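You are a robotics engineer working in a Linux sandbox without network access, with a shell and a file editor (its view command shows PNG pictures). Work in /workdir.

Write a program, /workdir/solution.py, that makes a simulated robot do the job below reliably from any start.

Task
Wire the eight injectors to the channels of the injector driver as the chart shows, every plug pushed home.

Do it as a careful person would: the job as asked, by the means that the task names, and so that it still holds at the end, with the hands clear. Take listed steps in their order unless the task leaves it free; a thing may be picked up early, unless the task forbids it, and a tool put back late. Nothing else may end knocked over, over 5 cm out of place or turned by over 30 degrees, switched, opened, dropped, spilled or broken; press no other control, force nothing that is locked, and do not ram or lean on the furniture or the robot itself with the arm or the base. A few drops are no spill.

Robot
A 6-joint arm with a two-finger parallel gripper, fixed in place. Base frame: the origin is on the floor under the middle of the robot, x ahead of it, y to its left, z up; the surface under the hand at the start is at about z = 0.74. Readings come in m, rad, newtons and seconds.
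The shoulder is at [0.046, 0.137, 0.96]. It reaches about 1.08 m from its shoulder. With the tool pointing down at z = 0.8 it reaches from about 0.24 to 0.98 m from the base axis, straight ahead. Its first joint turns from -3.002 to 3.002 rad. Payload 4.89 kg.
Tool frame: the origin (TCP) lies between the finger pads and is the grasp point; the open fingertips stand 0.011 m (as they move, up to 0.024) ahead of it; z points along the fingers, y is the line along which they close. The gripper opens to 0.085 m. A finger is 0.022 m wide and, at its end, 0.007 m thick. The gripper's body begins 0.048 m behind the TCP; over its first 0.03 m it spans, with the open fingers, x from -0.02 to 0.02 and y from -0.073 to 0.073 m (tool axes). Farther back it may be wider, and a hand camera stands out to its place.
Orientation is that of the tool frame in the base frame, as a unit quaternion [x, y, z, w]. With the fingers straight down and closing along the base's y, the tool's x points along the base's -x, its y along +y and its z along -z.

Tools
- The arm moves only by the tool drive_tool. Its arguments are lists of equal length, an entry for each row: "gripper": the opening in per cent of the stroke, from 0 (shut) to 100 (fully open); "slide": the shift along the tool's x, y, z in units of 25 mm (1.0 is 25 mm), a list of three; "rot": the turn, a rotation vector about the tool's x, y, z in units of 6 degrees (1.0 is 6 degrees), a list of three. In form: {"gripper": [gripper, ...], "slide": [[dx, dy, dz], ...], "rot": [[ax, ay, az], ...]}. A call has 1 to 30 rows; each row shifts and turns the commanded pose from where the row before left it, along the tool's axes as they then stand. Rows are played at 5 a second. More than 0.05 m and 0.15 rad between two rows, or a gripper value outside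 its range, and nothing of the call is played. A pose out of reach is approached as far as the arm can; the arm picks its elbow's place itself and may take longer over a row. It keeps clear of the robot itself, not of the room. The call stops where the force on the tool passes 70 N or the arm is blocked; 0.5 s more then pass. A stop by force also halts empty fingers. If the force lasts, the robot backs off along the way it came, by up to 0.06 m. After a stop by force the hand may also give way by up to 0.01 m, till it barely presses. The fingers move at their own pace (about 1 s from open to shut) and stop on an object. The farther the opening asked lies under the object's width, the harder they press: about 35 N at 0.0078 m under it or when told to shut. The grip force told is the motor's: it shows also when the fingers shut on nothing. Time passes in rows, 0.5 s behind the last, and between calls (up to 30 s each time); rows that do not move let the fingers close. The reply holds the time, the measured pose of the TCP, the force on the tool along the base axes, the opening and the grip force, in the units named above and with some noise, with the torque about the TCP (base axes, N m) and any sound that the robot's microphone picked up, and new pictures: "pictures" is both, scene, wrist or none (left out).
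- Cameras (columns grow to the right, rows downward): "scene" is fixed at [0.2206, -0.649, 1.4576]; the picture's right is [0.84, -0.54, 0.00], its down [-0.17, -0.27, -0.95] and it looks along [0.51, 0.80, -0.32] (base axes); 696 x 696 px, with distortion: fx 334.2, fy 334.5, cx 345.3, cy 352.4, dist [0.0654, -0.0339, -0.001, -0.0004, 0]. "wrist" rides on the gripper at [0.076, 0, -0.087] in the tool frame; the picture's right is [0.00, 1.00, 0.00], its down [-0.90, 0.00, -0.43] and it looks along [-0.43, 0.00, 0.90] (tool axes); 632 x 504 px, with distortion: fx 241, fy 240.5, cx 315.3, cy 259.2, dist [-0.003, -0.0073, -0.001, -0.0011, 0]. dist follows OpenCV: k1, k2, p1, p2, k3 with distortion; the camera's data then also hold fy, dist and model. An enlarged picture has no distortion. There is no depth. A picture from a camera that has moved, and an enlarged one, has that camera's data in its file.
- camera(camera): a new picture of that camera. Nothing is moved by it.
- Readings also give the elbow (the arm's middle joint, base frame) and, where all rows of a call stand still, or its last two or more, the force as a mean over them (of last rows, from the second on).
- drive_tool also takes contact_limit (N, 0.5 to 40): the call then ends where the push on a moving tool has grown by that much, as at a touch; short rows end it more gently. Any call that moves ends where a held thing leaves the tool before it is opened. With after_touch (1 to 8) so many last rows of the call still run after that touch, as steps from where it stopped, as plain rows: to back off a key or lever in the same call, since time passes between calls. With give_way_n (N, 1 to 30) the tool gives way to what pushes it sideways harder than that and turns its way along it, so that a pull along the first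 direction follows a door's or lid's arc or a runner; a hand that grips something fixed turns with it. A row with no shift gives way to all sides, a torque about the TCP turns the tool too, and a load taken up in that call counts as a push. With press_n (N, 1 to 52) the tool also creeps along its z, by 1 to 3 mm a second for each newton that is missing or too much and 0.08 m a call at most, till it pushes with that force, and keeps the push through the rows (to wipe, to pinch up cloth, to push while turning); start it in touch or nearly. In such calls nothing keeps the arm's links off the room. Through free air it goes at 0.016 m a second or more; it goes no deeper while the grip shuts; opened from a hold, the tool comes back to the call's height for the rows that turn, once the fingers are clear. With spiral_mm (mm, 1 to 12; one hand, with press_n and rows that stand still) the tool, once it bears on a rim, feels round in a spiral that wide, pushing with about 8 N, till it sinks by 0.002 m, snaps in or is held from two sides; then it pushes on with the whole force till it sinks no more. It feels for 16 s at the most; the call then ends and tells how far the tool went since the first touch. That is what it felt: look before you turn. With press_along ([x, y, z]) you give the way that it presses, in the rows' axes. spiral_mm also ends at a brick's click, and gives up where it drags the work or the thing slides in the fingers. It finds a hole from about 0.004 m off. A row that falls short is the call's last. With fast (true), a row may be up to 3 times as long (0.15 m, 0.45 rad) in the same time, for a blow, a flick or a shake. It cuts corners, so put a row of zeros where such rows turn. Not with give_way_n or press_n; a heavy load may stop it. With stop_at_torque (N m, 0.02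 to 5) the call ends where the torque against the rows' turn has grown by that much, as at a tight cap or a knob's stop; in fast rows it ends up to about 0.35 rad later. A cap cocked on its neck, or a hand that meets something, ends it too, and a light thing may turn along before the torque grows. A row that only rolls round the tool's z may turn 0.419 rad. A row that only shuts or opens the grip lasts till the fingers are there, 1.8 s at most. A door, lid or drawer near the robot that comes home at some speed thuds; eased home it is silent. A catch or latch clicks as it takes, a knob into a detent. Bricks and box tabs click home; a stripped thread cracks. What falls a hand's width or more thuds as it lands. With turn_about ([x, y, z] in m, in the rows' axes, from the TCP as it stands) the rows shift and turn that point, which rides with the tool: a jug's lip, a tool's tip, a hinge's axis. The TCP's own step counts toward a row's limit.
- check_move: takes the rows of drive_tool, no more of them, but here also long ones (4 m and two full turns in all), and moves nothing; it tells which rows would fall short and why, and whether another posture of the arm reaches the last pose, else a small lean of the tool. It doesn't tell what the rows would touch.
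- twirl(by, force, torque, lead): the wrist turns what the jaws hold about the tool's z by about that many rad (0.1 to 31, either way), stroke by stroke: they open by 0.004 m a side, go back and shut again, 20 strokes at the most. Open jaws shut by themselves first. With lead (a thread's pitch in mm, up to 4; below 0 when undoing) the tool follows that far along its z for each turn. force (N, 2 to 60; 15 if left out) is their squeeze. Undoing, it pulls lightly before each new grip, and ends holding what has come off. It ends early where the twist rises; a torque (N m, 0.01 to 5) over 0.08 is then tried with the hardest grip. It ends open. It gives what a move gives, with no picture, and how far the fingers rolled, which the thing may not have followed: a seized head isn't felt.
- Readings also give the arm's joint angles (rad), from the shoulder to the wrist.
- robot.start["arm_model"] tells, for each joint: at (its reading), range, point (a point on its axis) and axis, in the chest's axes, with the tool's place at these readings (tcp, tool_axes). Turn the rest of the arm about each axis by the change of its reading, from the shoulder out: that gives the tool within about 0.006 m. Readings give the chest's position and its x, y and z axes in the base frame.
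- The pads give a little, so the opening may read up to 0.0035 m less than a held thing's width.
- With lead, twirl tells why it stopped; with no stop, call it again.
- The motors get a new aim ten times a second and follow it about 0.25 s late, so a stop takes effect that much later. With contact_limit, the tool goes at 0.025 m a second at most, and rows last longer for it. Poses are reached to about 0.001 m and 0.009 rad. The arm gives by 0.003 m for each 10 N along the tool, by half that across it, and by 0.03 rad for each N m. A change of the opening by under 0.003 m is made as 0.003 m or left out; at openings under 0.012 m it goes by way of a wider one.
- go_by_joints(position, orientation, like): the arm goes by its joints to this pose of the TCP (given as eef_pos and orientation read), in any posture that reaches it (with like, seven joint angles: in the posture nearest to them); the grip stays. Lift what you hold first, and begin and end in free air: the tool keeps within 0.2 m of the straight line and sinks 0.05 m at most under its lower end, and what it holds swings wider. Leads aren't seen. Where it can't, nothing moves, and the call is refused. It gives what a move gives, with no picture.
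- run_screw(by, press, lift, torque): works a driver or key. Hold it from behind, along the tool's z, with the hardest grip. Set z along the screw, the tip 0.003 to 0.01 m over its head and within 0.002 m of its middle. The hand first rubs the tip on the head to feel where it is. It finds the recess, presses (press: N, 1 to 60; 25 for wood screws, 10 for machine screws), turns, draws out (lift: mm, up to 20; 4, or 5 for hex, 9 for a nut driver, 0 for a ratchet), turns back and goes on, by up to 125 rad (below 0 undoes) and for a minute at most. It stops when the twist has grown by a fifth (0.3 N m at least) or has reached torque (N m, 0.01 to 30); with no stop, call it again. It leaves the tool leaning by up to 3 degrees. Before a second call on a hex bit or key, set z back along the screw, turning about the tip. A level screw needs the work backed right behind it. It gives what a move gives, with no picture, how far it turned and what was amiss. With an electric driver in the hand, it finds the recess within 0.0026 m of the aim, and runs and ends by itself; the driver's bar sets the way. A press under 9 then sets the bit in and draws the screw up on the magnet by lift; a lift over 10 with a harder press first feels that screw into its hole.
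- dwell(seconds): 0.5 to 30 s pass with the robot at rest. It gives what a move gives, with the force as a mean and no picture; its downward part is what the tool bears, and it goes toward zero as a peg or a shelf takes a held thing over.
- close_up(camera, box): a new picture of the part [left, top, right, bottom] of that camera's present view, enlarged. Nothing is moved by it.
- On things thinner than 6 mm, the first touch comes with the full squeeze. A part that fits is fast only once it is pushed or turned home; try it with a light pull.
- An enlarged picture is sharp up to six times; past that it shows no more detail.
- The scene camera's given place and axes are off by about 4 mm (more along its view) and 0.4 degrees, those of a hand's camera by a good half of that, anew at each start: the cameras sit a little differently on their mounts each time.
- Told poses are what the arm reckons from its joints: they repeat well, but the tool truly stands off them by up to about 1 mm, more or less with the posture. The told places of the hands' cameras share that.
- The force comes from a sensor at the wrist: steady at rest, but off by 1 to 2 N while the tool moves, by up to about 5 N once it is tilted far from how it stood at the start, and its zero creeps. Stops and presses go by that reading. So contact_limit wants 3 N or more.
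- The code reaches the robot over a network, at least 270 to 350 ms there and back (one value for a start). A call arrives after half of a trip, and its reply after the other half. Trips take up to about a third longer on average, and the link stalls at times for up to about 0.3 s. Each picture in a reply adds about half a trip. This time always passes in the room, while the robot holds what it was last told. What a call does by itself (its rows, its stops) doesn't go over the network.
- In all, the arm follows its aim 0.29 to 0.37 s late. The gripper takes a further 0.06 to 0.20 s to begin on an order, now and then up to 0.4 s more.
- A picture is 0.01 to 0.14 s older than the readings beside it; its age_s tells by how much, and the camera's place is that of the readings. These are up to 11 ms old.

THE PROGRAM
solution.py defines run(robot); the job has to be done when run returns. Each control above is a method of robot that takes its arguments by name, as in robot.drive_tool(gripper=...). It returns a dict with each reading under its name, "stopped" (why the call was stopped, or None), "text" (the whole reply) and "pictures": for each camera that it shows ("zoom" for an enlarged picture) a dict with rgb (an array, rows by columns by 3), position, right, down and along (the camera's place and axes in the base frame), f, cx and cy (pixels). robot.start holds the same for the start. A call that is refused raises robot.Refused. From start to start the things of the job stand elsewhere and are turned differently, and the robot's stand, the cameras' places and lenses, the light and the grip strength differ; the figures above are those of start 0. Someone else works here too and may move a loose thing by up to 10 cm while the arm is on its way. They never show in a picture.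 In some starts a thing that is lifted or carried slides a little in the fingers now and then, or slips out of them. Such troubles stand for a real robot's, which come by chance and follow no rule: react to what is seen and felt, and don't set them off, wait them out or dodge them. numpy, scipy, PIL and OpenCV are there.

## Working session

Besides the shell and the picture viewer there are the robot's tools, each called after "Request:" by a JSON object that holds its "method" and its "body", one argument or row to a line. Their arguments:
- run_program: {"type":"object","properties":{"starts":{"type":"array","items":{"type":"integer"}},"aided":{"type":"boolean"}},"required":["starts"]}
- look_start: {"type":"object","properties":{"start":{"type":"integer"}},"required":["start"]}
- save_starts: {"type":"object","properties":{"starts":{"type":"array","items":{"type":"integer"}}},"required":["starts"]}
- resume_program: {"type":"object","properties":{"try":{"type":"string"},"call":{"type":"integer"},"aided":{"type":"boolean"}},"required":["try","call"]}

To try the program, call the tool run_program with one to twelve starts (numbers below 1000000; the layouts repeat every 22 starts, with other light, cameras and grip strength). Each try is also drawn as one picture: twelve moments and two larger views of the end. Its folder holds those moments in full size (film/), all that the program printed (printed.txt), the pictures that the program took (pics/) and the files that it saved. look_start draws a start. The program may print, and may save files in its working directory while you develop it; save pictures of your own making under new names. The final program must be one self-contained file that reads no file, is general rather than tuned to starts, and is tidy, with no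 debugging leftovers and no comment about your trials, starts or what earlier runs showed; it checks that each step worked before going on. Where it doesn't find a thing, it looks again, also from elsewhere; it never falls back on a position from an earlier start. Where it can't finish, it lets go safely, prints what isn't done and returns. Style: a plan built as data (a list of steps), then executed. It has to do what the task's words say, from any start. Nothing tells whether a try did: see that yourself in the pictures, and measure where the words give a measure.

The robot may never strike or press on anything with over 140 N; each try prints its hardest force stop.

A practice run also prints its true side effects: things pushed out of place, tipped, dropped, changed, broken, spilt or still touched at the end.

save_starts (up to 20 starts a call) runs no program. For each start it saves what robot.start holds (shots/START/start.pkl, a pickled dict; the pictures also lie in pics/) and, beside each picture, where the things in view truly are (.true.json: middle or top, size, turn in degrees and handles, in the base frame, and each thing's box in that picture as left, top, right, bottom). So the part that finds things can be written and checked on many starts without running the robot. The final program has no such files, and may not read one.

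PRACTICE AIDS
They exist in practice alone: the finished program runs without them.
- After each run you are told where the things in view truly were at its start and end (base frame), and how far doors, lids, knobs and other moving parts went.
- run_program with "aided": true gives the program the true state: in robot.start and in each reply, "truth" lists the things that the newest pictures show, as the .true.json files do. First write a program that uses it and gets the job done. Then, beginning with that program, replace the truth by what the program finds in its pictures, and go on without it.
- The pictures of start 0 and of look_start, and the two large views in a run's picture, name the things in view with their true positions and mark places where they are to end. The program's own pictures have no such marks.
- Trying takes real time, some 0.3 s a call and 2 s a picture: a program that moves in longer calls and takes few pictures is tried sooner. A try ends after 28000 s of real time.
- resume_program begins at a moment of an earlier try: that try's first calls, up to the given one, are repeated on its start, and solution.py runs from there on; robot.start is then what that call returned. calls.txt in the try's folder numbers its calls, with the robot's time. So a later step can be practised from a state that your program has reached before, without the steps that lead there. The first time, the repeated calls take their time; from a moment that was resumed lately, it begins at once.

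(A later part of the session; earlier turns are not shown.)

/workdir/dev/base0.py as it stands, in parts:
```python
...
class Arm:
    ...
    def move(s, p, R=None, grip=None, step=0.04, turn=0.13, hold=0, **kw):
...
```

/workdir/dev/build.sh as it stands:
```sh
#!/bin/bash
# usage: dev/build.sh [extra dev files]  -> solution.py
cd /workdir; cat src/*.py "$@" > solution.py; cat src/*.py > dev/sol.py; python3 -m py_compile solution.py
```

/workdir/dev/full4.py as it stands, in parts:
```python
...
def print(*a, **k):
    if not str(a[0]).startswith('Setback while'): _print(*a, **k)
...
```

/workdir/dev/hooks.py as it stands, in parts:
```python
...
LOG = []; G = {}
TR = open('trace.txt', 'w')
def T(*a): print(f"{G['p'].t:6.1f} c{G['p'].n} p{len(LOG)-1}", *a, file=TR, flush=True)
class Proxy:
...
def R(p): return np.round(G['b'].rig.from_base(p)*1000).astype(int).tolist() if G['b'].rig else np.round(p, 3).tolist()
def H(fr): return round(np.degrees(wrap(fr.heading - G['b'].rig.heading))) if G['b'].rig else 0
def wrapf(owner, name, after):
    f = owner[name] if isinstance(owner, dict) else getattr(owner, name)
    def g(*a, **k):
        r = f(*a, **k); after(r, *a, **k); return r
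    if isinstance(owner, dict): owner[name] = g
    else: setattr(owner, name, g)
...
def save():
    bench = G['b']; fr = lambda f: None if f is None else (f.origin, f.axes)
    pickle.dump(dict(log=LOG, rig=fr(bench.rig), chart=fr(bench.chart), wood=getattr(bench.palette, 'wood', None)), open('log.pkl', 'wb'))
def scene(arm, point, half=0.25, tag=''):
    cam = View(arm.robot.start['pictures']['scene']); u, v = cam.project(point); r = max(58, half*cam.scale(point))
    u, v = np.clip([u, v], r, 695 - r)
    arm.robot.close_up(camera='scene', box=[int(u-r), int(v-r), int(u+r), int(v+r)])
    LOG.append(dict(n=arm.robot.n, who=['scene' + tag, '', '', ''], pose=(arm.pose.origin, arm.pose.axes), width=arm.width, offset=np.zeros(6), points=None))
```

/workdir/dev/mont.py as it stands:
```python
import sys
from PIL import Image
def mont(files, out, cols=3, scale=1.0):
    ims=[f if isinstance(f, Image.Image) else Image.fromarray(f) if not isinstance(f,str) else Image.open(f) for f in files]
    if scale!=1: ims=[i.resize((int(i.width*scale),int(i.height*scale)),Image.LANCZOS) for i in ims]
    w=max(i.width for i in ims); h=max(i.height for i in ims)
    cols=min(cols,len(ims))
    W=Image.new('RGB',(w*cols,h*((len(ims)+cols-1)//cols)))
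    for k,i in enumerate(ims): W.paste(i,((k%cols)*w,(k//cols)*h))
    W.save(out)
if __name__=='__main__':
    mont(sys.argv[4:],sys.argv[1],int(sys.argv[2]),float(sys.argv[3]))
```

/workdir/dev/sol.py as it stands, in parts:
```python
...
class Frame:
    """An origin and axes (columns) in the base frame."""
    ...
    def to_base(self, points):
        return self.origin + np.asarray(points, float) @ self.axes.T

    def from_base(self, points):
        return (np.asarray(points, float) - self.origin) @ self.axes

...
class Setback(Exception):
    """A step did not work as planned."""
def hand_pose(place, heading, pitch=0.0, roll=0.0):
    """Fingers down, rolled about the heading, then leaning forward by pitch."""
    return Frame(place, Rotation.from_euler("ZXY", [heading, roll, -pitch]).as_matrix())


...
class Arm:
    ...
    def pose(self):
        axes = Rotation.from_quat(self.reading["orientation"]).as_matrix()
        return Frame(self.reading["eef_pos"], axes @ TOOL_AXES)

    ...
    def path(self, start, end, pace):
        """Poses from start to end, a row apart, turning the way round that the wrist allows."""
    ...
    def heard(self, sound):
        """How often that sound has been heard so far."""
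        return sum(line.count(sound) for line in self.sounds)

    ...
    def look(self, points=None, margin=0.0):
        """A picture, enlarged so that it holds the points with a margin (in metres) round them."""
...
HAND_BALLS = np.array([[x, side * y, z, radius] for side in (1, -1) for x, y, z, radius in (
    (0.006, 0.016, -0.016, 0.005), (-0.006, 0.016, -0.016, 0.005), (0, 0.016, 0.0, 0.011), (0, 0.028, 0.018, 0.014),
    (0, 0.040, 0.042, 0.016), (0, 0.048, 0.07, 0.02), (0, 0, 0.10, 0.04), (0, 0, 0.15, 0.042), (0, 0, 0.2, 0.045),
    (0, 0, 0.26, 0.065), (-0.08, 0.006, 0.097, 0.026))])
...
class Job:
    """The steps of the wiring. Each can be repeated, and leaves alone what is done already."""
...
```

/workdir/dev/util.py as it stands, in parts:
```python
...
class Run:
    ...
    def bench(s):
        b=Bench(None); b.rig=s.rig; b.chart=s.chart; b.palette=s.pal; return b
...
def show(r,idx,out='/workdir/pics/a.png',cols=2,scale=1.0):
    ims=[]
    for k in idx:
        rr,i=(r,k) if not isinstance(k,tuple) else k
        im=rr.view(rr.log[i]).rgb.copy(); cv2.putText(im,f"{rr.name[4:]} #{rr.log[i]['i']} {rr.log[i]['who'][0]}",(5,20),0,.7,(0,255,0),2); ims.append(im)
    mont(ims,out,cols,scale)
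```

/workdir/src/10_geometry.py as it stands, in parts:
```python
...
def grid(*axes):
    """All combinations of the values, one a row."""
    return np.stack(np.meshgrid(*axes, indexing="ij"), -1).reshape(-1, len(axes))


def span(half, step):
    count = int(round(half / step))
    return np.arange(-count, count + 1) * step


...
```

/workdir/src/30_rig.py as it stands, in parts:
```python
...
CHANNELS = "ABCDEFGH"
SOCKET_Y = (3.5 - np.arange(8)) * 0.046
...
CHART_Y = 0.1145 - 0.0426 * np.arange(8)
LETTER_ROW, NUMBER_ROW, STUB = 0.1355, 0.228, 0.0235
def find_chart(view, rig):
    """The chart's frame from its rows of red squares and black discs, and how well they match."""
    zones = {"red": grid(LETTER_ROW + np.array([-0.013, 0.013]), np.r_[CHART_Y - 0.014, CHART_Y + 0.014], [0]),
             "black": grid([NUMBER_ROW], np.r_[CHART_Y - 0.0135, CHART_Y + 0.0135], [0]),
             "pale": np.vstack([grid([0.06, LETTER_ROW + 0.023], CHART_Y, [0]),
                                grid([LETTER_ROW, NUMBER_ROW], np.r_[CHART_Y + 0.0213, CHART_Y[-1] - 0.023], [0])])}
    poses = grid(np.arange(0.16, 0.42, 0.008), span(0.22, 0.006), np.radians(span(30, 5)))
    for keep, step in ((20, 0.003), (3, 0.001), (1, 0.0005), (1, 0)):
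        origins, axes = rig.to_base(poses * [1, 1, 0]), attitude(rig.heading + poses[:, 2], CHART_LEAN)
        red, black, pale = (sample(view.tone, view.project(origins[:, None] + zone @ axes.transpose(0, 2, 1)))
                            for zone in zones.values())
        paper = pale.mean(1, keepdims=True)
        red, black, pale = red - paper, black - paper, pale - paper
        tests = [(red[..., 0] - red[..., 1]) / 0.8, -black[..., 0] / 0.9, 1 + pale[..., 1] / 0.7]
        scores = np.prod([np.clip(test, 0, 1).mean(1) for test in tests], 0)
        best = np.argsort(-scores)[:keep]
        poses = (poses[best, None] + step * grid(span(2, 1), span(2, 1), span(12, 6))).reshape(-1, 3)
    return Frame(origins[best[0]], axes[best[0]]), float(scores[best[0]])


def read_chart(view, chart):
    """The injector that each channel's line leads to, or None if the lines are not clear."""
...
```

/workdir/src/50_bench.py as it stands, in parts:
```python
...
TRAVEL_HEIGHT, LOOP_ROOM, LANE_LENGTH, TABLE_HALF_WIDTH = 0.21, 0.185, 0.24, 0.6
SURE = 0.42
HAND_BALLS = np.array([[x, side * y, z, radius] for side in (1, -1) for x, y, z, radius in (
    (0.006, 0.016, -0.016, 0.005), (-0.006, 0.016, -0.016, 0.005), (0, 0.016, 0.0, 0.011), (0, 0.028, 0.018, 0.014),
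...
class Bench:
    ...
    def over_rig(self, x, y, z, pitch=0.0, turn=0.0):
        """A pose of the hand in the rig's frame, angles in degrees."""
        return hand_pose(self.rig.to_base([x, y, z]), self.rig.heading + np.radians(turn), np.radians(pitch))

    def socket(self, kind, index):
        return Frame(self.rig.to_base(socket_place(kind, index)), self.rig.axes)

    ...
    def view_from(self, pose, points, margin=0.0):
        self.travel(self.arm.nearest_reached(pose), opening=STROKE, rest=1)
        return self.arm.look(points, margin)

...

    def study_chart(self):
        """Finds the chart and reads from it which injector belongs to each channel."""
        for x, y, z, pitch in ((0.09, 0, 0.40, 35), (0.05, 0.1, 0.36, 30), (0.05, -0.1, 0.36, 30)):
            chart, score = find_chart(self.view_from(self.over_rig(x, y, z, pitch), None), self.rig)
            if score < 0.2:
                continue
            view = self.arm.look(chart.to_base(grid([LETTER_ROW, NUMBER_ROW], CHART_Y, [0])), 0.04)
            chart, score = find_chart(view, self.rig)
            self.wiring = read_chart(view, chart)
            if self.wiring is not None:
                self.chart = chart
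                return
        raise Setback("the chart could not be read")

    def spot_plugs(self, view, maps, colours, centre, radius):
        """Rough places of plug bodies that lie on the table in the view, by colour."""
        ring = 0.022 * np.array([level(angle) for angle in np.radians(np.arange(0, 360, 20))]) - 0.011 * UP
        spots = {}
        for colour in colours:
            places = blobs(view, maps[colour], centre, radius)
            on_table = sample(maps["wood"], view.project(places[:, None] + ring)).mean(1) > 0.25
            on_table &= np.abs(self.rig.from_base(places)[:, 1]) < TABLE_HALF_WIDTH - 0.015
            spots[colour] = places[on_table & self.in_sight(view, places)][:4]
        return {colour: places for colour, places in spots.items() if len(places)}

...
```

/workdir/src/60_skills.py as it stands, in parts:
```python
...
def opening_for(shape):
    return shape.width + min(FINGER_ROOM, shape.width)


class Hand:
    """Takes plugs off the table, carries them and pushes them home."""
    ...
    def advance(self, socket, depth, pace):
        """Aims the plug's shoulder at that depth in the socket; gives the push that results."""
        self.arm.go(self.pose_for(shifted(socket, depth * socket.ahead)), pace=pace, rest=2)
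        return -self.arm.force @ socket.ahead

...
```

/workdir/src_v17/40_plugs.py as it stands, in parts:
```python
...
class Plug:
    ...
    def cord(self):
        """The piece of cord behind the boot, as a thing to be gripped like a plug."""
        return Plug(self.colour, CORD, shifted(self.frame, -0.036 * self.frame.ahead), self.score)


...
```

```bash
cd /workdir && cat src/60_*
```

```text
# --------------------------------------------------------------------------- handling plugs

GRIP_BACK, FINGER_REACH, FINGER_ROOM = 0.018, 0.0236, 0.009
HOVER, STANDOFF, HOIST_HEIGHT = 0.06, 0.012, 0.53
CARRY_PACE = 0.03
HANG_BACK, TOPPLE = 0.06, 0.035
LAYING_CURVE = ((0.0, 0.44), (0.0, 0.385), (0.36, 0.34), (0.67, 0.29), (0.89, 0.2), (1.0, 0.11))


def raised(pose, height):
    """The pose drawn back along the fingers."""
    return shifted(pose, height * pose.axes[:, 2])


def opening_for(shape):
    return shape.width + min(FINGER_ROOM, shape.width)


class Hand:
    """Takes plugs off the table, carries them and pushes them home."""

    def __init__(self, bench):
        self.bench, self.arm = bench, bench.arm
        self.plug = self.held = self.resting_place = self.stuck = None
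        self.way_back = []
        self.pops_known = 0

    def holds(self, shape):
        """Whether a plug of that shape sits squarely in the fingers."""
        return self.plug.shape is shape and -0.0025 < self.arm.width - shape.width < (0.001 if shape is PIN else 0.0005)

    def pose_for(self, target):
        """The hand's pose that puts the held plug on the target frame."""
        axes = target.axes @ self.held.axes.T
        return Frame(target.origin - axes @ self.held.origin, axes)

    def laying_pose(self, place, turn=0.0):
        """The hand's pose that holds the plug just over a place of the rig's frame."""
        return self.arm.nearest_reached(self.bench.over_rig(*place, FINGER_REACH + 0.011, 6, turn))

    def gate(self, channel):
        """The low pose beside a channel where the hand is out of reach of the wired leads."""
        return self.arm.nearest_reached(self.bench.over_rig(*beside(channel, -0.06, 0.14), 0.067, 6))

    def grasp_for(self, plug):
        """The most upright grasp that the arm reaches clear of the rig, the fingertips clear of cords; or None."""
        shape, frame = plug.shape, plug.frame
        side = opening_for(shape) / 2 + 0.0066
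        lowest, bite = (0.0007, 0.0015) if shape is CORD else (0.0047, 0.003)
        top = frame.to_base([-GRIP_BACK, 0, shape.height / 2])[2] if shape is not CORD else TABLE_Z + shape.height
        leans = grid([6, 0, 14, 22, -6], span(24, 2), span(15, 5))
        for pitch, roll, turn in np.radians(leans[np.argsort(np.abs(leans - [6, 0, 0]) @ [1, 1.2, 1.5])]):
            pose = hand_pose(frame.to_base([-GRIP_BACK, 0, 0]), frame.heading + turn, frame.pitch + pitch, roll)
            tips = pose.to_base(grid([-0.011, 0.011], [0, -side, side], [-FINGER_REACH]))[:, 2] - TABLE_Z
            pose = raised(pose, max(lowest - tips[::3].min(), 0.0007 - tips.min()) / pose.axes[2, 2])
            shut_tips = pose.to_base(grid([0], [-shape.width / 2, shape.width / 2], [-FINGER_REACH]))
            if shut_tips[:, 2].max() < top - bite and all(
                    self.arm.reaches(p) and self.arm.turns_to(p) and self.bench.clearance(p) > 0.003
                    for p in (pose, raised(pose, HOVER))):
                return pose
        return None

    def first_grasp(self, plug):
        return next(filter(None, map(self.grasp_for, plug.parts)), None)

    def pick(self, plug):
        """Lifts the plug from where a close look shows it; if it is hemmed in, by its nose or its cord."""
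        for _ in range(4):
            grasp = self.first_grasp(plug)
            if grasp is None:
                raise Setback(f"the {plug.name} cannot be reached")
            self.bench.travel(raised(grasp, HOVER), opening=0.05, rest=1)
            expected, plug = plug, self.bench.examine(plug.colour, plug.middle)
            if plug.score < 0.75 * SURE or plug.shape.kind != expected.shape.kind:
                raise Setback(f"the {expected.name} is not where it was")
            turned = abs(wrap(plug.frame.heading - expected.frame.heading))
            if np.linalg.norm(plug.middle - expected.middle) + 0.04 * turned < 0.01:
                if not any(self.grip(part, self.grasp_for(part)) for part in plug.parts):
                    raise Setback(f"the fingers do not get at the {plug.name}")
                return self.carry(raised(self.arm.aim, 0.035))
        raise Setback(f"the looks at the {plug.name} do not agree")

    def grip(self, plug, grasp):
        """Goes down to the grasp and shuts the fingers. False if they meet something, or shut amiss."""
        arm = self.arm
        if grasp is None:
            return False
        arm.go(raised(grasp, 0.025), opening=opening_for(plug.shape), pace=0.02)
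        arm.move(grasp, contact_limit=8)
        if (arm.pose.origin - grasp.origin)[2] < 0.0025:
            arm.move(opening=0, rest=2)
            spare = arm.width - plug.shape.width
            if -0.0025 < spare < min(0.003, plug.shape.width / 2) and (arm.pose.origin - grasp.origin)[2] < 0.003:
                pitch = np.arcsin(arm.pose.axes[:, 2] @ plug.frame.ahead)
                self.held = Frame(arm.pose.from_base(plug.frame.origin) * [1, 0, 1], attitude(0, pitch))
                self.plug, self.way_back = plug, [raised(grasp, 0.002)]
                return True
            arm.move(opening=opening_for(plug.shape), rest=2)
        arm.move(raised(grasp, 0.025))
        return False

    def carry(self, *poses, **options):
        """Goes through the poses with the plug, and keeps them as the way back."""
        self.way_back += poses
        self.arm.go(*poses, **{"pace": CARRY_PACE, **options})

    def round_corner(self, room, height, most_lean=0):
        """The stop that takes a plug from beside the rig to its front with that much room, if it needs one."""
        x, y, _ = self.bench.rig.from_base(self.plug.middle)
        if x < -0.04 or abs(y) < 0.19:
            return []
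        place, aim = self.bench.rig.to_base([-room, np.sign(y) * max(abs(y), 0.19 + room), height]), self.arm.aim
        twisted = wrap(self.arm.posture(hand_pose(place, aim.heading))[1] - self.arm.posture(aim)[1])
        return [self.arm.nearest_reached(hand_pose(place, aim.heading + twisted, 0.1), most_lean)]

    def draw_in(self):
        """Draws the lead over the table till the held plug is low over its resting place."""
        low = self.laying_pose(self.resting_place)
        self.carry(*self.round_corner(0.12, 0.07), raised(low, 0.025))
        self.way_back = [low]

    def hoist_and_lay(self, landing, end):
        """Lifts the lead till it hangs free of all others, and lays it out from landing to end."""
        arm, turn = self.arm, 70 * np.sign(end[1] - landing[1])
        start = landing + HANG_BACK * level(np.radians(turn))[:2] - TOPPLE * unit(end - landing)
        self.bench.leave_loops()
        rising = [shifted(arm.aim, part * (TABLE_Z + HOIST_HEIGHT - arm.aim.origin[2]) * UP)
                  for part in np.linspace(0.2, 1, 5)]
        sinking = [self.bench.over_rig(*(start + part * (end - start)), z, 6, turn) for part, z in LAYING_CURVE]
        rising, sinking = ([arm.nearest_reached(pose, 60) for pose in poses] for poses in (rising, sinking))
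        self.carry(*rising, rest=3)
        self.carry(*self.round_corner(0.07, HOIST_HEIGHT - 0.03, 60), sinking[0], rest=5)
        self.way_back = [self.laying_pose(end, turn)]
        self.carry(*sinking[1:], raised(self.way_back[0], 0.025), pace=0.02)

    def standoff(self, index):
        """The hand's pose that holds the plug a little before its socket."""
        shape = self.plug.shape
        socket = self.bench.socket(shape.kind, index)
        return self.pose_for(shifted(socket, -(shape.contact[0] + STANDOFF) * socket.ahead))

    def bring_to_channel(self, channel):
        """Brings the held pin plug before the channel, low and from the side."""
        self.way_back = [self.laying_pose(self.resting_place)]
        self.carry(self.bench.over_rig(-0.075, SOCKET_Y[channel], 0.06, 6), self.standoff(channel), rest=1)

    def bring_to_injector(self, channel, injector):
        """Brings the held flat plug out beside its channel, up, and over the wired leads to the injector."""
        arm = self.arm
        self.carry(*self.round_corner(0.07, 0.07))
        self.bench.climb(self.gate(channel))
        self.way_back = [self.laying_pose(self.resting_place), self.gate(channel), arm.aim]
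        above = arm.nearest_reached(self.bench.over_rig(0.01, SOCKET_Y[injector], TRAVEL_HEIGHT, 6))
        self.carry(above, self.standoff(injector), rest=1)

    def line_up(self, index):
        """Measures the socket and the plug in the fingers in one picture; gives the socket's frame."""
        arm, shape = self.arm, self.plug.shape
        socket = self.bench.socket(shape.kind, index)
        view = arm.look([socket.origin, arm.pose.to_base(self.held.to_base([-0.04, 0, 0]))], 0.012)
        seen, found = fit_socket(view, socket, shape.kind, arm.pose, arm.width)
        socket = seen if found > 0.4 else socket
        self.held, found = fit_held_plug(view, arm.pose, self.held, shape)
        usable = found > 0.55 and self.held.origin[0] > 0.0125 and -0.47 < self.held.pitch < 0.15
        if not (usable and self.holds(shape)) or np.linalg.norm(arm.force) > 9:
            raise Setback(f"the {self.plug.name} has shifted in the fingers")
        return socket

    def depth_in(self, socket):
        """Where the held plug's shoulder is in the socket's frame."""
        return socket.from_base(self.arm.pose.to_base(self.held.origin))

    def advance(self, socket, depth, pace):
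        """Aims the plug's shoulder at that depth in the socket; gives the push that results."""
        self.arm.go(self.pose_for(shifted(socket, depth * socket.ahead)), pace=pace, rest=2)
        return -self.arm.force @ socket.ahead

    def slides_in(self, socket):
        """Sets the contact some way into the socket. False if it bears on the rim."""
        length = self.plug.shape.contact[0]
        if self.advance(socket, 0.005 - length, 0.003) > 13:
            return False
        before = self.depth_in(socket)[0]
        return self.advance(socket, 0.008 - length, 0.003) < 11 or self.depth_in(socket)[0] > before + 0.0015

    def enter(self, socket):
        """Slides the contact in, feeling for the opening if it bears; gives the socket's frame as felt."""
        arm = self.arm
        self.advance(socket, -self.plug.shape.contact[0] - 0.003, 0.005)
        if self.slides_in(socket):
            return socket
        arm.move(rest=3, press_n=13, spiral_mm=4, press_along=(TOOL_AXES @ (socket.ahead @ arm.pose.axes)).tolist())
        arm.aim = shifted(arm.pose, -GIVE * arm.force)
        socket = Frame(socket.to_base(self.depth_in(socket) * [0, 1, 1]), socket.axes)
        if not self.slides_in(socket):
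            raise Setback(f"the {self.plug.name} missed its socket")
        return socket

    def press(self, socket, clicks):
        """Pushes ever harder, easing off what pushes sideways, till a click is heard. False if none comes."""
        depth, relief, across = 0.0, MM * UP, socket.axes[:, 1:]
        for push in (22, 32, 42, 50):
            self.advance(shifted(socket, relief), min(depth, 0.0) + push * GIVE, 0.004)
            depth = self.depth_in(socket)[0]
            if self.arm.heard("snap") > clicks or depth > 0.003:
                break
            relief = relief + 0.7 * GIVE * across @ (self.arm.force @ across)
        self.advance(socket, depth + 0.001, 0.005)
        return self.arm.heard("snap") > clicks

    def regrip(self, socket, back):
        """Shuts the fingers anew on the entered plug, that far behind its shoulder."""
        self.arm.move(opening=opening_for(self.plug.shape), rest=2)
        self.held = Frame((0.006 - FINGER_REACH) * UP + back * self.held.ahead, self.held.axes)
        self.advance(socket, -0.007, 0.01)
        self.arm.move(opening=0, rest=2)
        if self.arm.width < 0.003:
            raise Setback(f"the {self.plug.name} has dropped from its socket")

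    def push_home(self, index):
        """Pushes the held plug into its socket till it clicks, from behind if need be, and lets go."""
        plug, clicks = self.plug, self.arm.heard("snap")
        socket = self.line_up(index)
        self.stuck = plug, index, self.way_back
        socket = self.enter(socket)
        if not self.press(socket, clicks):
            self.regrip(socket, BODY_LENGTH + 0.0115)
            if not self.press(socket, clicks):
                self.regrip(socket, BODY_LENGTH / 2)
                raise Setback(f"the {plug.name} did not click")
        self.bench.seated[plug.shape.kind, index] = plug.colour
        self.stuck = None
        self.let_go(0.014 if plug.shape is PIN else 0.05)

    def draw_out(self, plug, index, depth, way_back):
        """Grips a plug that is about that deep in its socket and draws it out. False if the fingers find none."""
        arm, bench, seat = self.arm, self.bench, (plug.shape.kind, index)
        plug = replace(plug, frame=shifted(bench.socket(*seat), depth * bench.rig.ahead))
        grasp = hand_pose(plug.frame.to_base([-0.021, 0, 0.018]), bench.rig.heading, np.radians(6))
        bench.travel(self.gate(index) if plug.shape is PIN else raised(grasp, 0.04), opening=opening_for(plug.shape))
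        if not self.grip(plug, grasp):
            return False
        pops, self.way_back = arm.heard("pop"), way_back
        arm.move(self.standoff(index), pace=0.003, rest=1)
        if arm.heard("pop") > pops:
            self.pops_known += 1
            bench.seated.pop(seat, None)
            self.stuck = plug, index, way_back
        if seat in bench.seated or not self.holds(plug.shape):
            self.let_go(0.014)
            raise Setback(f"the {plug.name} does not come out")
        self.stuck = None
        return True

    def push_stuck_plug(self):
        """Tries anew with a plug that may have stayed in its socket without a click."""
        plug, index, way_back = self.stuck
        if self.draw_out(plug, index, -0.005, way_back):
            self.push_home(index)
        self.stuck = None

    def unplug(self, channel):
        """Pulls the channel's pin plug out."""
        bench = self.bench
        plug = Plug(bench.seated["pin", channel], PIN, bench.socket("pin", channel), 1.0)
        if not self.draw_out(plug, channel, 0.0, [self.laying_pose(self.resting_place)]):
            raise Setback(f"the fingers do not get at the {plug.name}")
        self.carry(bench.over_rig(-0.06, SOCKET_Y[channel], 0.067, 6))

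    def let_go(self, lift, room=FINGER_ROOM):
        arm = self.arm
        arm.move(opening=max(arm.width, PIN.width) + room, rest=2)
        self.plug = self.held = None
        arm.move(arm.nearest_reached(raised(arm.aim, lift)))

    def lay_down(self):
        """Takes the plug back the way it came, to the last place where it can lie, and lets go."""
        arm = self.arm
        nearest = np.argmin([np.linalg.norm(pose.origin - arm.pose.origin) for pose in self.way_back])
        low, *stops = self.way_back[:nearest + 1]
        if arm.move(*stops[::-1], raised(low, 0.025), pace=CARRY_PACE):
            self.stuck = None
            arm.move(low, contact_limit=6)
        self.let_go(0.03, 2 * FINGER_ROOM)

    def come_free(self):
        """Ends whatever the hand was about, so that it is empty and clear."""
        shut = self.arm.opening < 0.002
        if shut and self.plug is not None and self.arm.width > 0.0012:
            self.lay_down()
        elif shut or self.plug is not None:
            self.let_go(0.03)
```

```bash
cd /workdir && cat src/70_*; ls runs
```

```text
# --------------------------------------------------------------------------- the job

ATTEMPTS = 6


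class Job:
    """The steps of the wiring. Each can be repeated, and leaves alone what is done already."""

    def __init__(self, robot):
        self.arm = Arm(robot)
        self.bench = Bench(self.arm)
        self.hand = Hand(self.bench)
        self.troubles = (Setback, robot.Refused)
        self.tries = Counter()

    def lead_options(self, channel, side):
        """Yields the loose plugs on that side of the rig, each with how well its lead would come away
        by it, and whether the lead can be drawn over the table."""
        bench, first = self.bench, side * SOCKET_Y[channel] > 0
        loose = [colour for colour in LEADS if colour not in bench.seated.values()]
        for x, y in ((-0.06, 0.22), (0.14, 0.31), (-0.1, 0.38)):
            for plugs in bench.loose_plugs(*bench.overlook(x, side * y), loose):
                if not any(side * bench.rig.from_base(plug.middle)[1] > -0.03 for plug in plugs.values()):
                    continue
                for plug, run, apart in bench.lead_ends(plugs):
                    ahead, aside, _ = bench.rig.from_base(plug.middle)
                    merit = min(run, 0.4) + 0.1 * (plug.shape is PIN and run > 0.4) - 0.07 * self.tries[plug.name]
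                    if self.hand.first_grasp(plug):
                        yield merit, plug, first and apart and (ahead < -0.02 or abs(aside) > 0.22)
                first = False
                if len(plugs) == 2:
                    loose.remove(plug.colour)

    def choose_plug(self, channel):
        """The first pin plug of an uncovered lead, else the plug by which a lead comes away best."""
        begun = self.bench.seated.get(("flat", self.bench.wiring[channel]))
        if begun:
            return self.bench.find_plug(begun, "pin", channel), True
        for side in np.sign(SOCKET_Y[channel]) * np.array([1, -1]):
            options = []
            for option in self.lead_options(channel, side):
                options.append(option)
                if option[0] > 0.45:
                    break
            if options:
                return max(options, key=lambda option: option[0])[1:]
        return None, False

    def fetch(self, plug, drawable, channel):
        """Brings the plug's lead out from among the others to the channel's side, and keeps hold of it."""
        hand = self.hand
        hand.resting_place, outer = self.bench.free_lane(plug.colour, channel)
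        hand.pick(plug)
        if plug.shape is not PIN:
            hand.hoist_and_lay(hand.resting_place + outwards(channel, -0.02, 0.02), outer)
        elif drawable:
            hand.draw_in()
        else:
            hand.hoist_and_lay(outer, hand.resting_place)

    def plug_channel(self, channel):
        """Takes a loose lead and pushes its pin plug into the channel."""
        hand = self.hand
        if hand.stuck:
            hand.push_stuck_plug()
        if ("pin", channel) in self.bench.seated:
            return
        plug, drawable = self.choose_plug(channel)
        for _ in range(3):
            if plug is None:
                break
            self.tries[plug.name] += 1
            self.fetch(plug, drawable, channel)
            if hand.holds(PIN):
                self.tries[plug.name] -= 1
                hand.bring_to_channel(channel)
                return hand.push_home(channel)
            hand.lay_down()
            plug, drawable = self.bench.find_plug(plug.colour, "pin", channel), True
        raise Setback("no free pin plug was found")

    def find_flat(self, channel):
        """The flat plug of the channel's lead, if it lies where the hand can get at it."""
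        plug = self.bench.find_plug(self.bench.seated["pin", channel], "flat", channel)
        if plug is None or not self.hand.first_grasp(plug):
            return None
        ahead, aside, _ = self.bench.rig.from_base(plug.middle)
        inside = np.sign(SOCKET_Y[channel]) * (aside - SOCKET_Y[channel]) < -0.02
        return None if inside and ahead > -0.17 and len(self.bench.seated) > 1 else plug

    def lay_out_again(self, channel):
        """Unplugs the channel's lead, lays it out afresh and plugs it again."""
        hand = self.hand
        hand.resting_place, outer = self.bench.free_lane(self.bench.seated["pin", channel], channel)
        hand.unplug(channel)
        hand.hoist_and_lay(outer, hand.resting_place)
        hand.bring_to_channel(channel)
        hand.push_home(channel)

    def plug_injector(self, channel):
        """Pushes the flat plug of the channel's lead into the injector that the chart gives."""
        hand, injector = self.hand, self.bench.wiring[channel]
        self.plug_channel(channel)
        if ("flat", injector) in self.bench.seated:
            return
        for _ in range(4):
            self.tries[channel] += 1
            plug = self.find_flat(channel) if self.tries[channel] % 4 else None
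            if plug is None:
                self.lay_out_again(channel)
                continue
            hand.resting_place, _ = self.bench.free_lane(plug.colour, channel)
            hand.pick(plug)
            if hand.holds(FLAT):
                hand.bring_to_injector(channel, injector)
                return hand.push_home(injector)
            hand.draw_in()
            hand.lay_down()
        raise Setback("the flat plug does not come to lie within reach")

    def inspect(self):
        """Looks that every plug is still in its socket."""
        self.hand.pops_known = self.arm.heard("pop")
        empty = self.bench.empty_seats()
        for seat in empty:
            del self.bench.seated[seat]
        if empty:
            raise Setback("a plug has come out again")

    def listen(self):
        """Inspects the plugs if one was heard to come out unasked."""
        if self.arm.heard("pop") > self.hand.pops_known:
            self.inspect()

    def succeeds(self, goal, action, *arguments):
        """Tries a step till it has worked, coming free after each setback."""
        for _ in range(ATTEMPTS):
            try:
                self.listen()
                action(*arguments)
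                self.listen()
                return True
            except self.troubles as setback:
                print(f"Setback while trying to {goal}: {setback}")
                self.hand.come_free()
        print(f"Could not {goal}.")
        return False

    def execute(self, plan):
        return all(self.succeeds(*step) for step in plan)

    def withdraw(self):
        """Takes the empty hand up and away from everything."""
        self.bench.travel(self.bench.lifted(shifted(self.arm.aim, 0.05 * UP)))

    def report(self):
        bench = self.bench
        if bench.wiring is None:
            return print("Not done: no injector is wired.")
        open_pairs = [f"{CHANNELS[channel]}-{injector + 1}" for channel, injector in enumerate(bench.wiring)
                      if ("pin", channel) not in bench.seated or ("flat", injector) not in bench.seated]
        print("Not done: " + ", ".join(open_pairs) if open_pairs else "All eight injectors are wired as the chart shows.")


def wiring_order(wiring):
    """The channels from the middle outwards, so that no loop hangs in the way; long crossings late."""
    sides, order = [[3, 2, 1, 0], [4, 5, 6, 7]], []
    while any(sides):
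        order.append(min(filter(None, sides), key=lambda side: abs(wiring[side[0]] - side[0])).pop(0))
    return order


def survey_plan(job):
    return [("find the injector driver", job.bench.find_rig), ("read the chart", job.bench.study_chart)]


def wiring_plan(job):
    wiring, plan = job.bench.wiring, []
    for channel in wiring_order(wiring):
        plan += [(f"plug a lead into channel {CHANNELS[channel]}", job.plug_channel, channel),
                 (f"plug that lead into injector {wiring[channel] + 1}", job.plug_injector, channel)]
    return plan + [("see that all plugs are in", job.inspect)]


def run(robot):
    job = Job(robot)
    if job.execute(survey_plan(job)):
        job.execute(wiring_plan(job))
    job.execute([("take the hand clear", job.withdraw)])
    job.report()
003_start0
004_start0
005_start0
006_start0
007_start0
008_start10
008_start13
008_start15
008_start8
009_start10
009_start13
009_start3
009_start4
009_start7
009_start9
010_start9
011_start9
012_start10
012_start9
013_start0
014_start0
014_start10
014_start4
015_start0
015_start10
015_start13
016_start0
016_start10
016_start13
016_start4
017_start0
017_start1
017_start13
017_start2
017_start3
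017_start4
017_start5
017_start9
018_start1
018_start10
018_start13
018_start4
018_start5
018_start6
018_start7
018_start8
```

```bash
cd /workdir && nproc && free -g && cat dev/util.py | head -60 && cat dev/tr.py && cat > dev/t_clear.py <<'EOF'
import sys, re, pickle, glob, numpy as np
sys.path.insert(0, 'dev')
from sol import *
for d in sorted(glob.glob('runs/01[78]_start*')):
    try: L = pickle.load(open(d + '/log.pkl', 'rb'))
    except Exception as e: print(d, e); continue
    rig, chart = Frame(*L['rig']), Frame(*L['chart'])
    res = []
    for l in open(d + '/trace.txt'):
        m = re.search(r'grip (.*) (True|False) \[(.*)\] (-?\d+)', l)
        if m:
            p = np.array(eval(m.group(3)))/1000; pose = hand_pose(rig.to_base(p), rig.heading + np.radians(int(m.group(4))), 0.1)
            q = chart.from_base(pose.to_base(HAND_BALLS[:, :3]))
            c = np.min(np.linalg.norm(q - np.clip(q, (0, -0.212, -0.03), (0.302, 0.212, 0.002)), axis=1) - HAND_BALLS[:, 3])
            res.append((round(c*1000), (p[:2]*1000).astype(int).tolist()))
    print(d, (rig.from_base(chart.origin)*1000).round(), round(np.degrees(chart.heading - rig.heading)), sorted(res)[:3])
EOF
python3 dev/t_clear.py
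```

```text
2
               total        used        free      shared  buff/cache   available
Mem:               3           0           3           0           0           3
Swap:              0           0           0
import sys,pickle,glob,json,time,os
sys.path.insert(0,'/workdir/dev')
from sol import *
from mont import mont
SHAPES={'pin':PIN,'flat':FLAT}
from PIL import Image
np.set_printoptions(precision=4, suppress=True, linewidth=200)
def loadpic(png):
    d=json.load(open(png[:-4]+'.json')); d['rgb']=np.array(Image.open(png).convert('RGB')); return d
def shots(pat): return [(f.split('/')[-2],pickle.load(open(f,'rb'))) for f in sorted(glob.glob(f'/workdir/runs/{pat}/shots.pkl'))]
def dots(im,uv,col=(0,255,0),r=0):
    for u,v in np.atleast_2d(uv):
        if abs(u)<1e4 and abs(v)<1e4: cv2.circle(im,(int(round(u)),int(round(v))),r,col,-1)
    return im
class Run:
    def __init__(s,d):
        s.dir=d if d.startswith('/') else '/workdir/runs/'+d; s.name=s.dir.split('/')[-1]
        s.d=pickle.load(open(s.dir+'/log.pkl','rb')); s.log=s.d['log']; s.rig=Frame(*s.d['rig']) if s.d['rig'] else None
        s.chart=Frame(*s.d['chart']) if s.d['chart'] else None; s._pal=None
        P=sorted((f for f in glob.glob(s.dir+'/pics/*.png') if '/000_' not in f),key=lambda f:int(f.split('/')[-1].split('_')[0]))
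        for i,(e,f) in enumerate(zip(s.log,P)): e['png']=f; e['i']=i
    @property
    def pal(s):
        if s._pal is None: s._pal=Palette(s.d['wood'])
        return s._pal
    def view(s,e):
        return View(loadpic(e['png']),e['offset'])
    def bench(s):
        b=Bench(None); b.rig=s.rig; b.chart=s.chart; b.palette=s.pal; return b
def runs(pat): return [Run(os.path.dirname(f)) for f in sorted(glob.glob(f'/workdir/runs/{pat}/log.pkl'),key=lambda f:(f.split('/')[-2][:3],int(f.split('start')[-1].split('/')[0])))]
def show(r,idx,out='/workdir/pics/a.png',cols=2,scale=1.0):
    ims=[]
    for k in idx:
        rr,i=(r,k) if not isinstance(k,tuple) else k
        im=rr.view(rr.log[i]).rgb.copy(); cv2.putText(im,f"{rr.name[4:]} #{rr.log[i]['i']} {rr.log[i]['who'][0]}",(5,20),0,.7,(0,255,0),2); ims.append(im)
    mont(ims,out,cols,scale)
import sys,re
# usage: tr.py 017_5 first_pic last_pic [regex-to-keep] ; compact trace
run,a,b=sys.argv[1].replace('_','_start'),int(sys.argv[2]),int(sys.argv[3]); keep=sys.argv[4] if len(sys.argv)>4 else ''
for l in open(f'/workdir/runs/{run}/trace.txt'):
    m=re.match(r'\s*[\d.]+ c(\d+) p(-?\d+) (.*)',l)
    if m and a<=int(m.group(2))<=b and re.search(keep,l):
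        t=re.sub(r'\s+',' ',m.group(3)).replace('[ ','[').replace(' ]',']').replace(', ',',').replace(' plug','').strip()
        print(f'c{m.group(1)} p{m.group(2)} {t[:130]}')
runs/017_start0 [218.  32.   0.] 0 [(73, [140, 299]), (97, [143, -269]), (98, [95, 276])]
runs/017_start1 [246. 124.   0.] 2 [(27, [191, 279]), (75, [138, 240]), (118, [176, -211])]
runs/017_start13 [245. -23.   0.] 1 [(79, [171, -294]), (81, [200, 276]), (153, [68, 261])]
runs/017_start2 [243.   1.   0.] 2 [(76, [190, -281]), (84, [161, 299]), (146, [69, 298])]
runs/017_start3 [256.  75.   0.] -1 [(71, [164, 319]), (134, [119, -249]), (158, [61, 309])]
runs/017_start4 [235.  26.   0.] -6 [(143, [130, -322]), (152, [68, -279]), (225, [-23, -161])]
runs/017_start5 [257. -10.   0.] 2 [(188, [61, -320]), (308, [-88, 136]), (314, [-101, -219])]
runs/017_start9 [240.  60.   0.] 2 [(64, [144, 291]), (128, [157, -262]), (129, [66, 282])]
runs/018_start1 [247. 120.   0.] 2 [(286, [-16, -256]), (300, [-82, 129]), (332, [-91, -122])]
runs/018_start10 [ 224. -132.    0.] 1 [(40, [239, 145]), (58, [141, -266]), (123, [65, -258])]
runs/018_start13 [244. -22.   0.] 1 [(77, [173, -294]), (83, [199, 277]), (153, [67, 261])]
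runs/018_start4 [235.  26.   0.] -6 [(144, [129, -322]), (154, [68, -281]), (232, [-22, -69])]
runs/018_start5 [254. -11.   0.] 3 [(125, [153, -318]), (131, [133, 307]), (180, [40, 284])]
runs/018_start6 [234. -32.   0.] -1 [(77, [152, -303]), (124, [78, -285]), (125, [169, 307])]
runs/018_start7 [ 241. -106.    0.] 1 [(59, [155, -262]), (139, [65, -309]), (186, [107, 271])]
runs/018_start8 [231.  88.   0.] 4 [(44, [148, 276]), (100, [201, -230]), (111, [195, -227])]
```

```bash
cd /workdir && python3 - <<'EOF'
import re
p='src/50_bench.py'; s=open(p).read()
old=s[s.index('    def study_chart(self):'):s.index('    def spot_plugs(')]
new='''    def spot_chart(self, outlook=CHART_OUTLOOKS[0]):
        """Notes where the chart stands now. False if it does not show."""
        chart, score = find_chart(self.view_from(self.over_rig(*outlook), None), self.rig)
        if score > 0.2:
            self.chart = chart
        return score > 0.2

    def study_chart(self):
        """Finds the chart and reads from it which injector belongs to each channel."""
        for _ in filter(self.spot_chart, CHART_OUTLOOKS):
            view = self.arm.look(self.chart.to_base(grid([LETTER_ROW, NUMBER_ROW], CHART_Y, [0])), 0.04)
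            self.wiring = read_chart(view, find_chart(view, self.rig)[0])
            if self.wiring is not None:
                return
        raise Setback("the chart could not be read")

'''
s=s.replace(old,new).replace('SURE = 0.42\n','CHART_OUTLOOKS = ((0.09, 0.0, 0.40, 35), (0.05, 0.1, 0.36, 30), (0.05, -0.1, 0.36, 30))\nSURE = 0.42\n')
open(p,'w').write(s)
p='src/30_rig.py'; s=open(p).read()
s=s.replace('span(0.22, 0.006), np.radians(span(30, 5))','span(0.27, 0.006), np.radians(span(30, 5))')
open(p,'w').write(s)
p='src/60_skills.py'; s=open(p).read()
s=s.replace('''by its nose or its cord."""
        for _ in range(4):
''','''by its nose or its cord."""
        if self.bench.rig.from_base(plug.middle)[0] > 0.09:
            self.bench.spot_chart()
        for _ in range(4):
''')
open(p,'w').write(s)
EOF
cat > dev/full5.py <<'EOF'
TEST = 'stuck'
FORCE = {}; BAD = []
_press, _choose, _succeeds, _run, _come_free = Hand.press, Job.choose_plug, Job.succeeds, run, Hand.come_free
def press(self, socket, clicks):
    key = (self.plug.shape.kind, int(np.argmin(np.abs(SOCKET_Y - self.bench.rig.from_base(socket.origin)[1]))))
    if FORCE.get(key):
        FORCE[key] -= 1; T('FORCED STUCK'); self.advance(socket, -0.003, 0.004)
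        self.arm.move(opening=opening_for(self.plug.shape), rest=2); raise Setback('forced')
    return _press(self, socket, clicks)
Hand.press = press
wrapf(Bench, 'spot_chart', lambda r, self, *a: T(' chart', r, self.chart and (R(self.chart.origin), H(self.chart))))
def succeeds(self, goal, action, *a):
    def act(*a):
        T('STEP', action.__name__, *[CHANNELS[c] for c in a])
        try: return action(*a)
        except self.troubles as e:
            T('SETBACK', e); BAD.append(f'{action.__name__[5:9]} {"".join(CHANNELS[c] for c in a)} p{len(LOG)-1}: {str(e)[:50]}')
            if self.bench.rig: scene(self.arm, self.bench.rig.to_base([-0.03, 0, 0.1]), 0.35)
            raise
    if action.__name__ == 'study_chart' and 'stuck' in TEST:
        k = int(self.bench.rig.origin[0]*1e4) % 4
        if k == 0: FORCE['pin', 5] = 1
        if k == 1: FORCE['flat', 4] = 1
    G['job'] = self
    return _succeeds(self, goal, act, *a)
Job.succeeds = succeeds
_print = print
def print(*a, **k):
    if not str(a[0]).startswith('Setback while'): _print(*a, **k)
def run(robot):
    try: _run(Proxy(robot))
    except Exception: traceback.print_exc(file=TR); print(traceback.format_exc().splitlines()[-1])
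    job = G['job']; b = job.bench
    try:
        b.view_from(b.over_rig(-0.1, 0, 0.3, 20), b.rig.to_base([-0.02, 0, 0.08]), 0.2)
        scene(job.arm, b.rig.to_base([-0.03, 0, 0.1]), 0.3)
    except Exception: traceback.print_exc(file=TR)
    print('snaps', job.arm.heard('snap'), 'pops', job.arm.heard('pop'), 'thuds', job.arm.heard('thud'), *BAD[:4], sep='; ')
    save()
EOF
dev/build.sh dev/hooks.py dev/full5.py && rm -rf src_v19 && cp -r src src_v19 && echo ok
```

```text
ok
```

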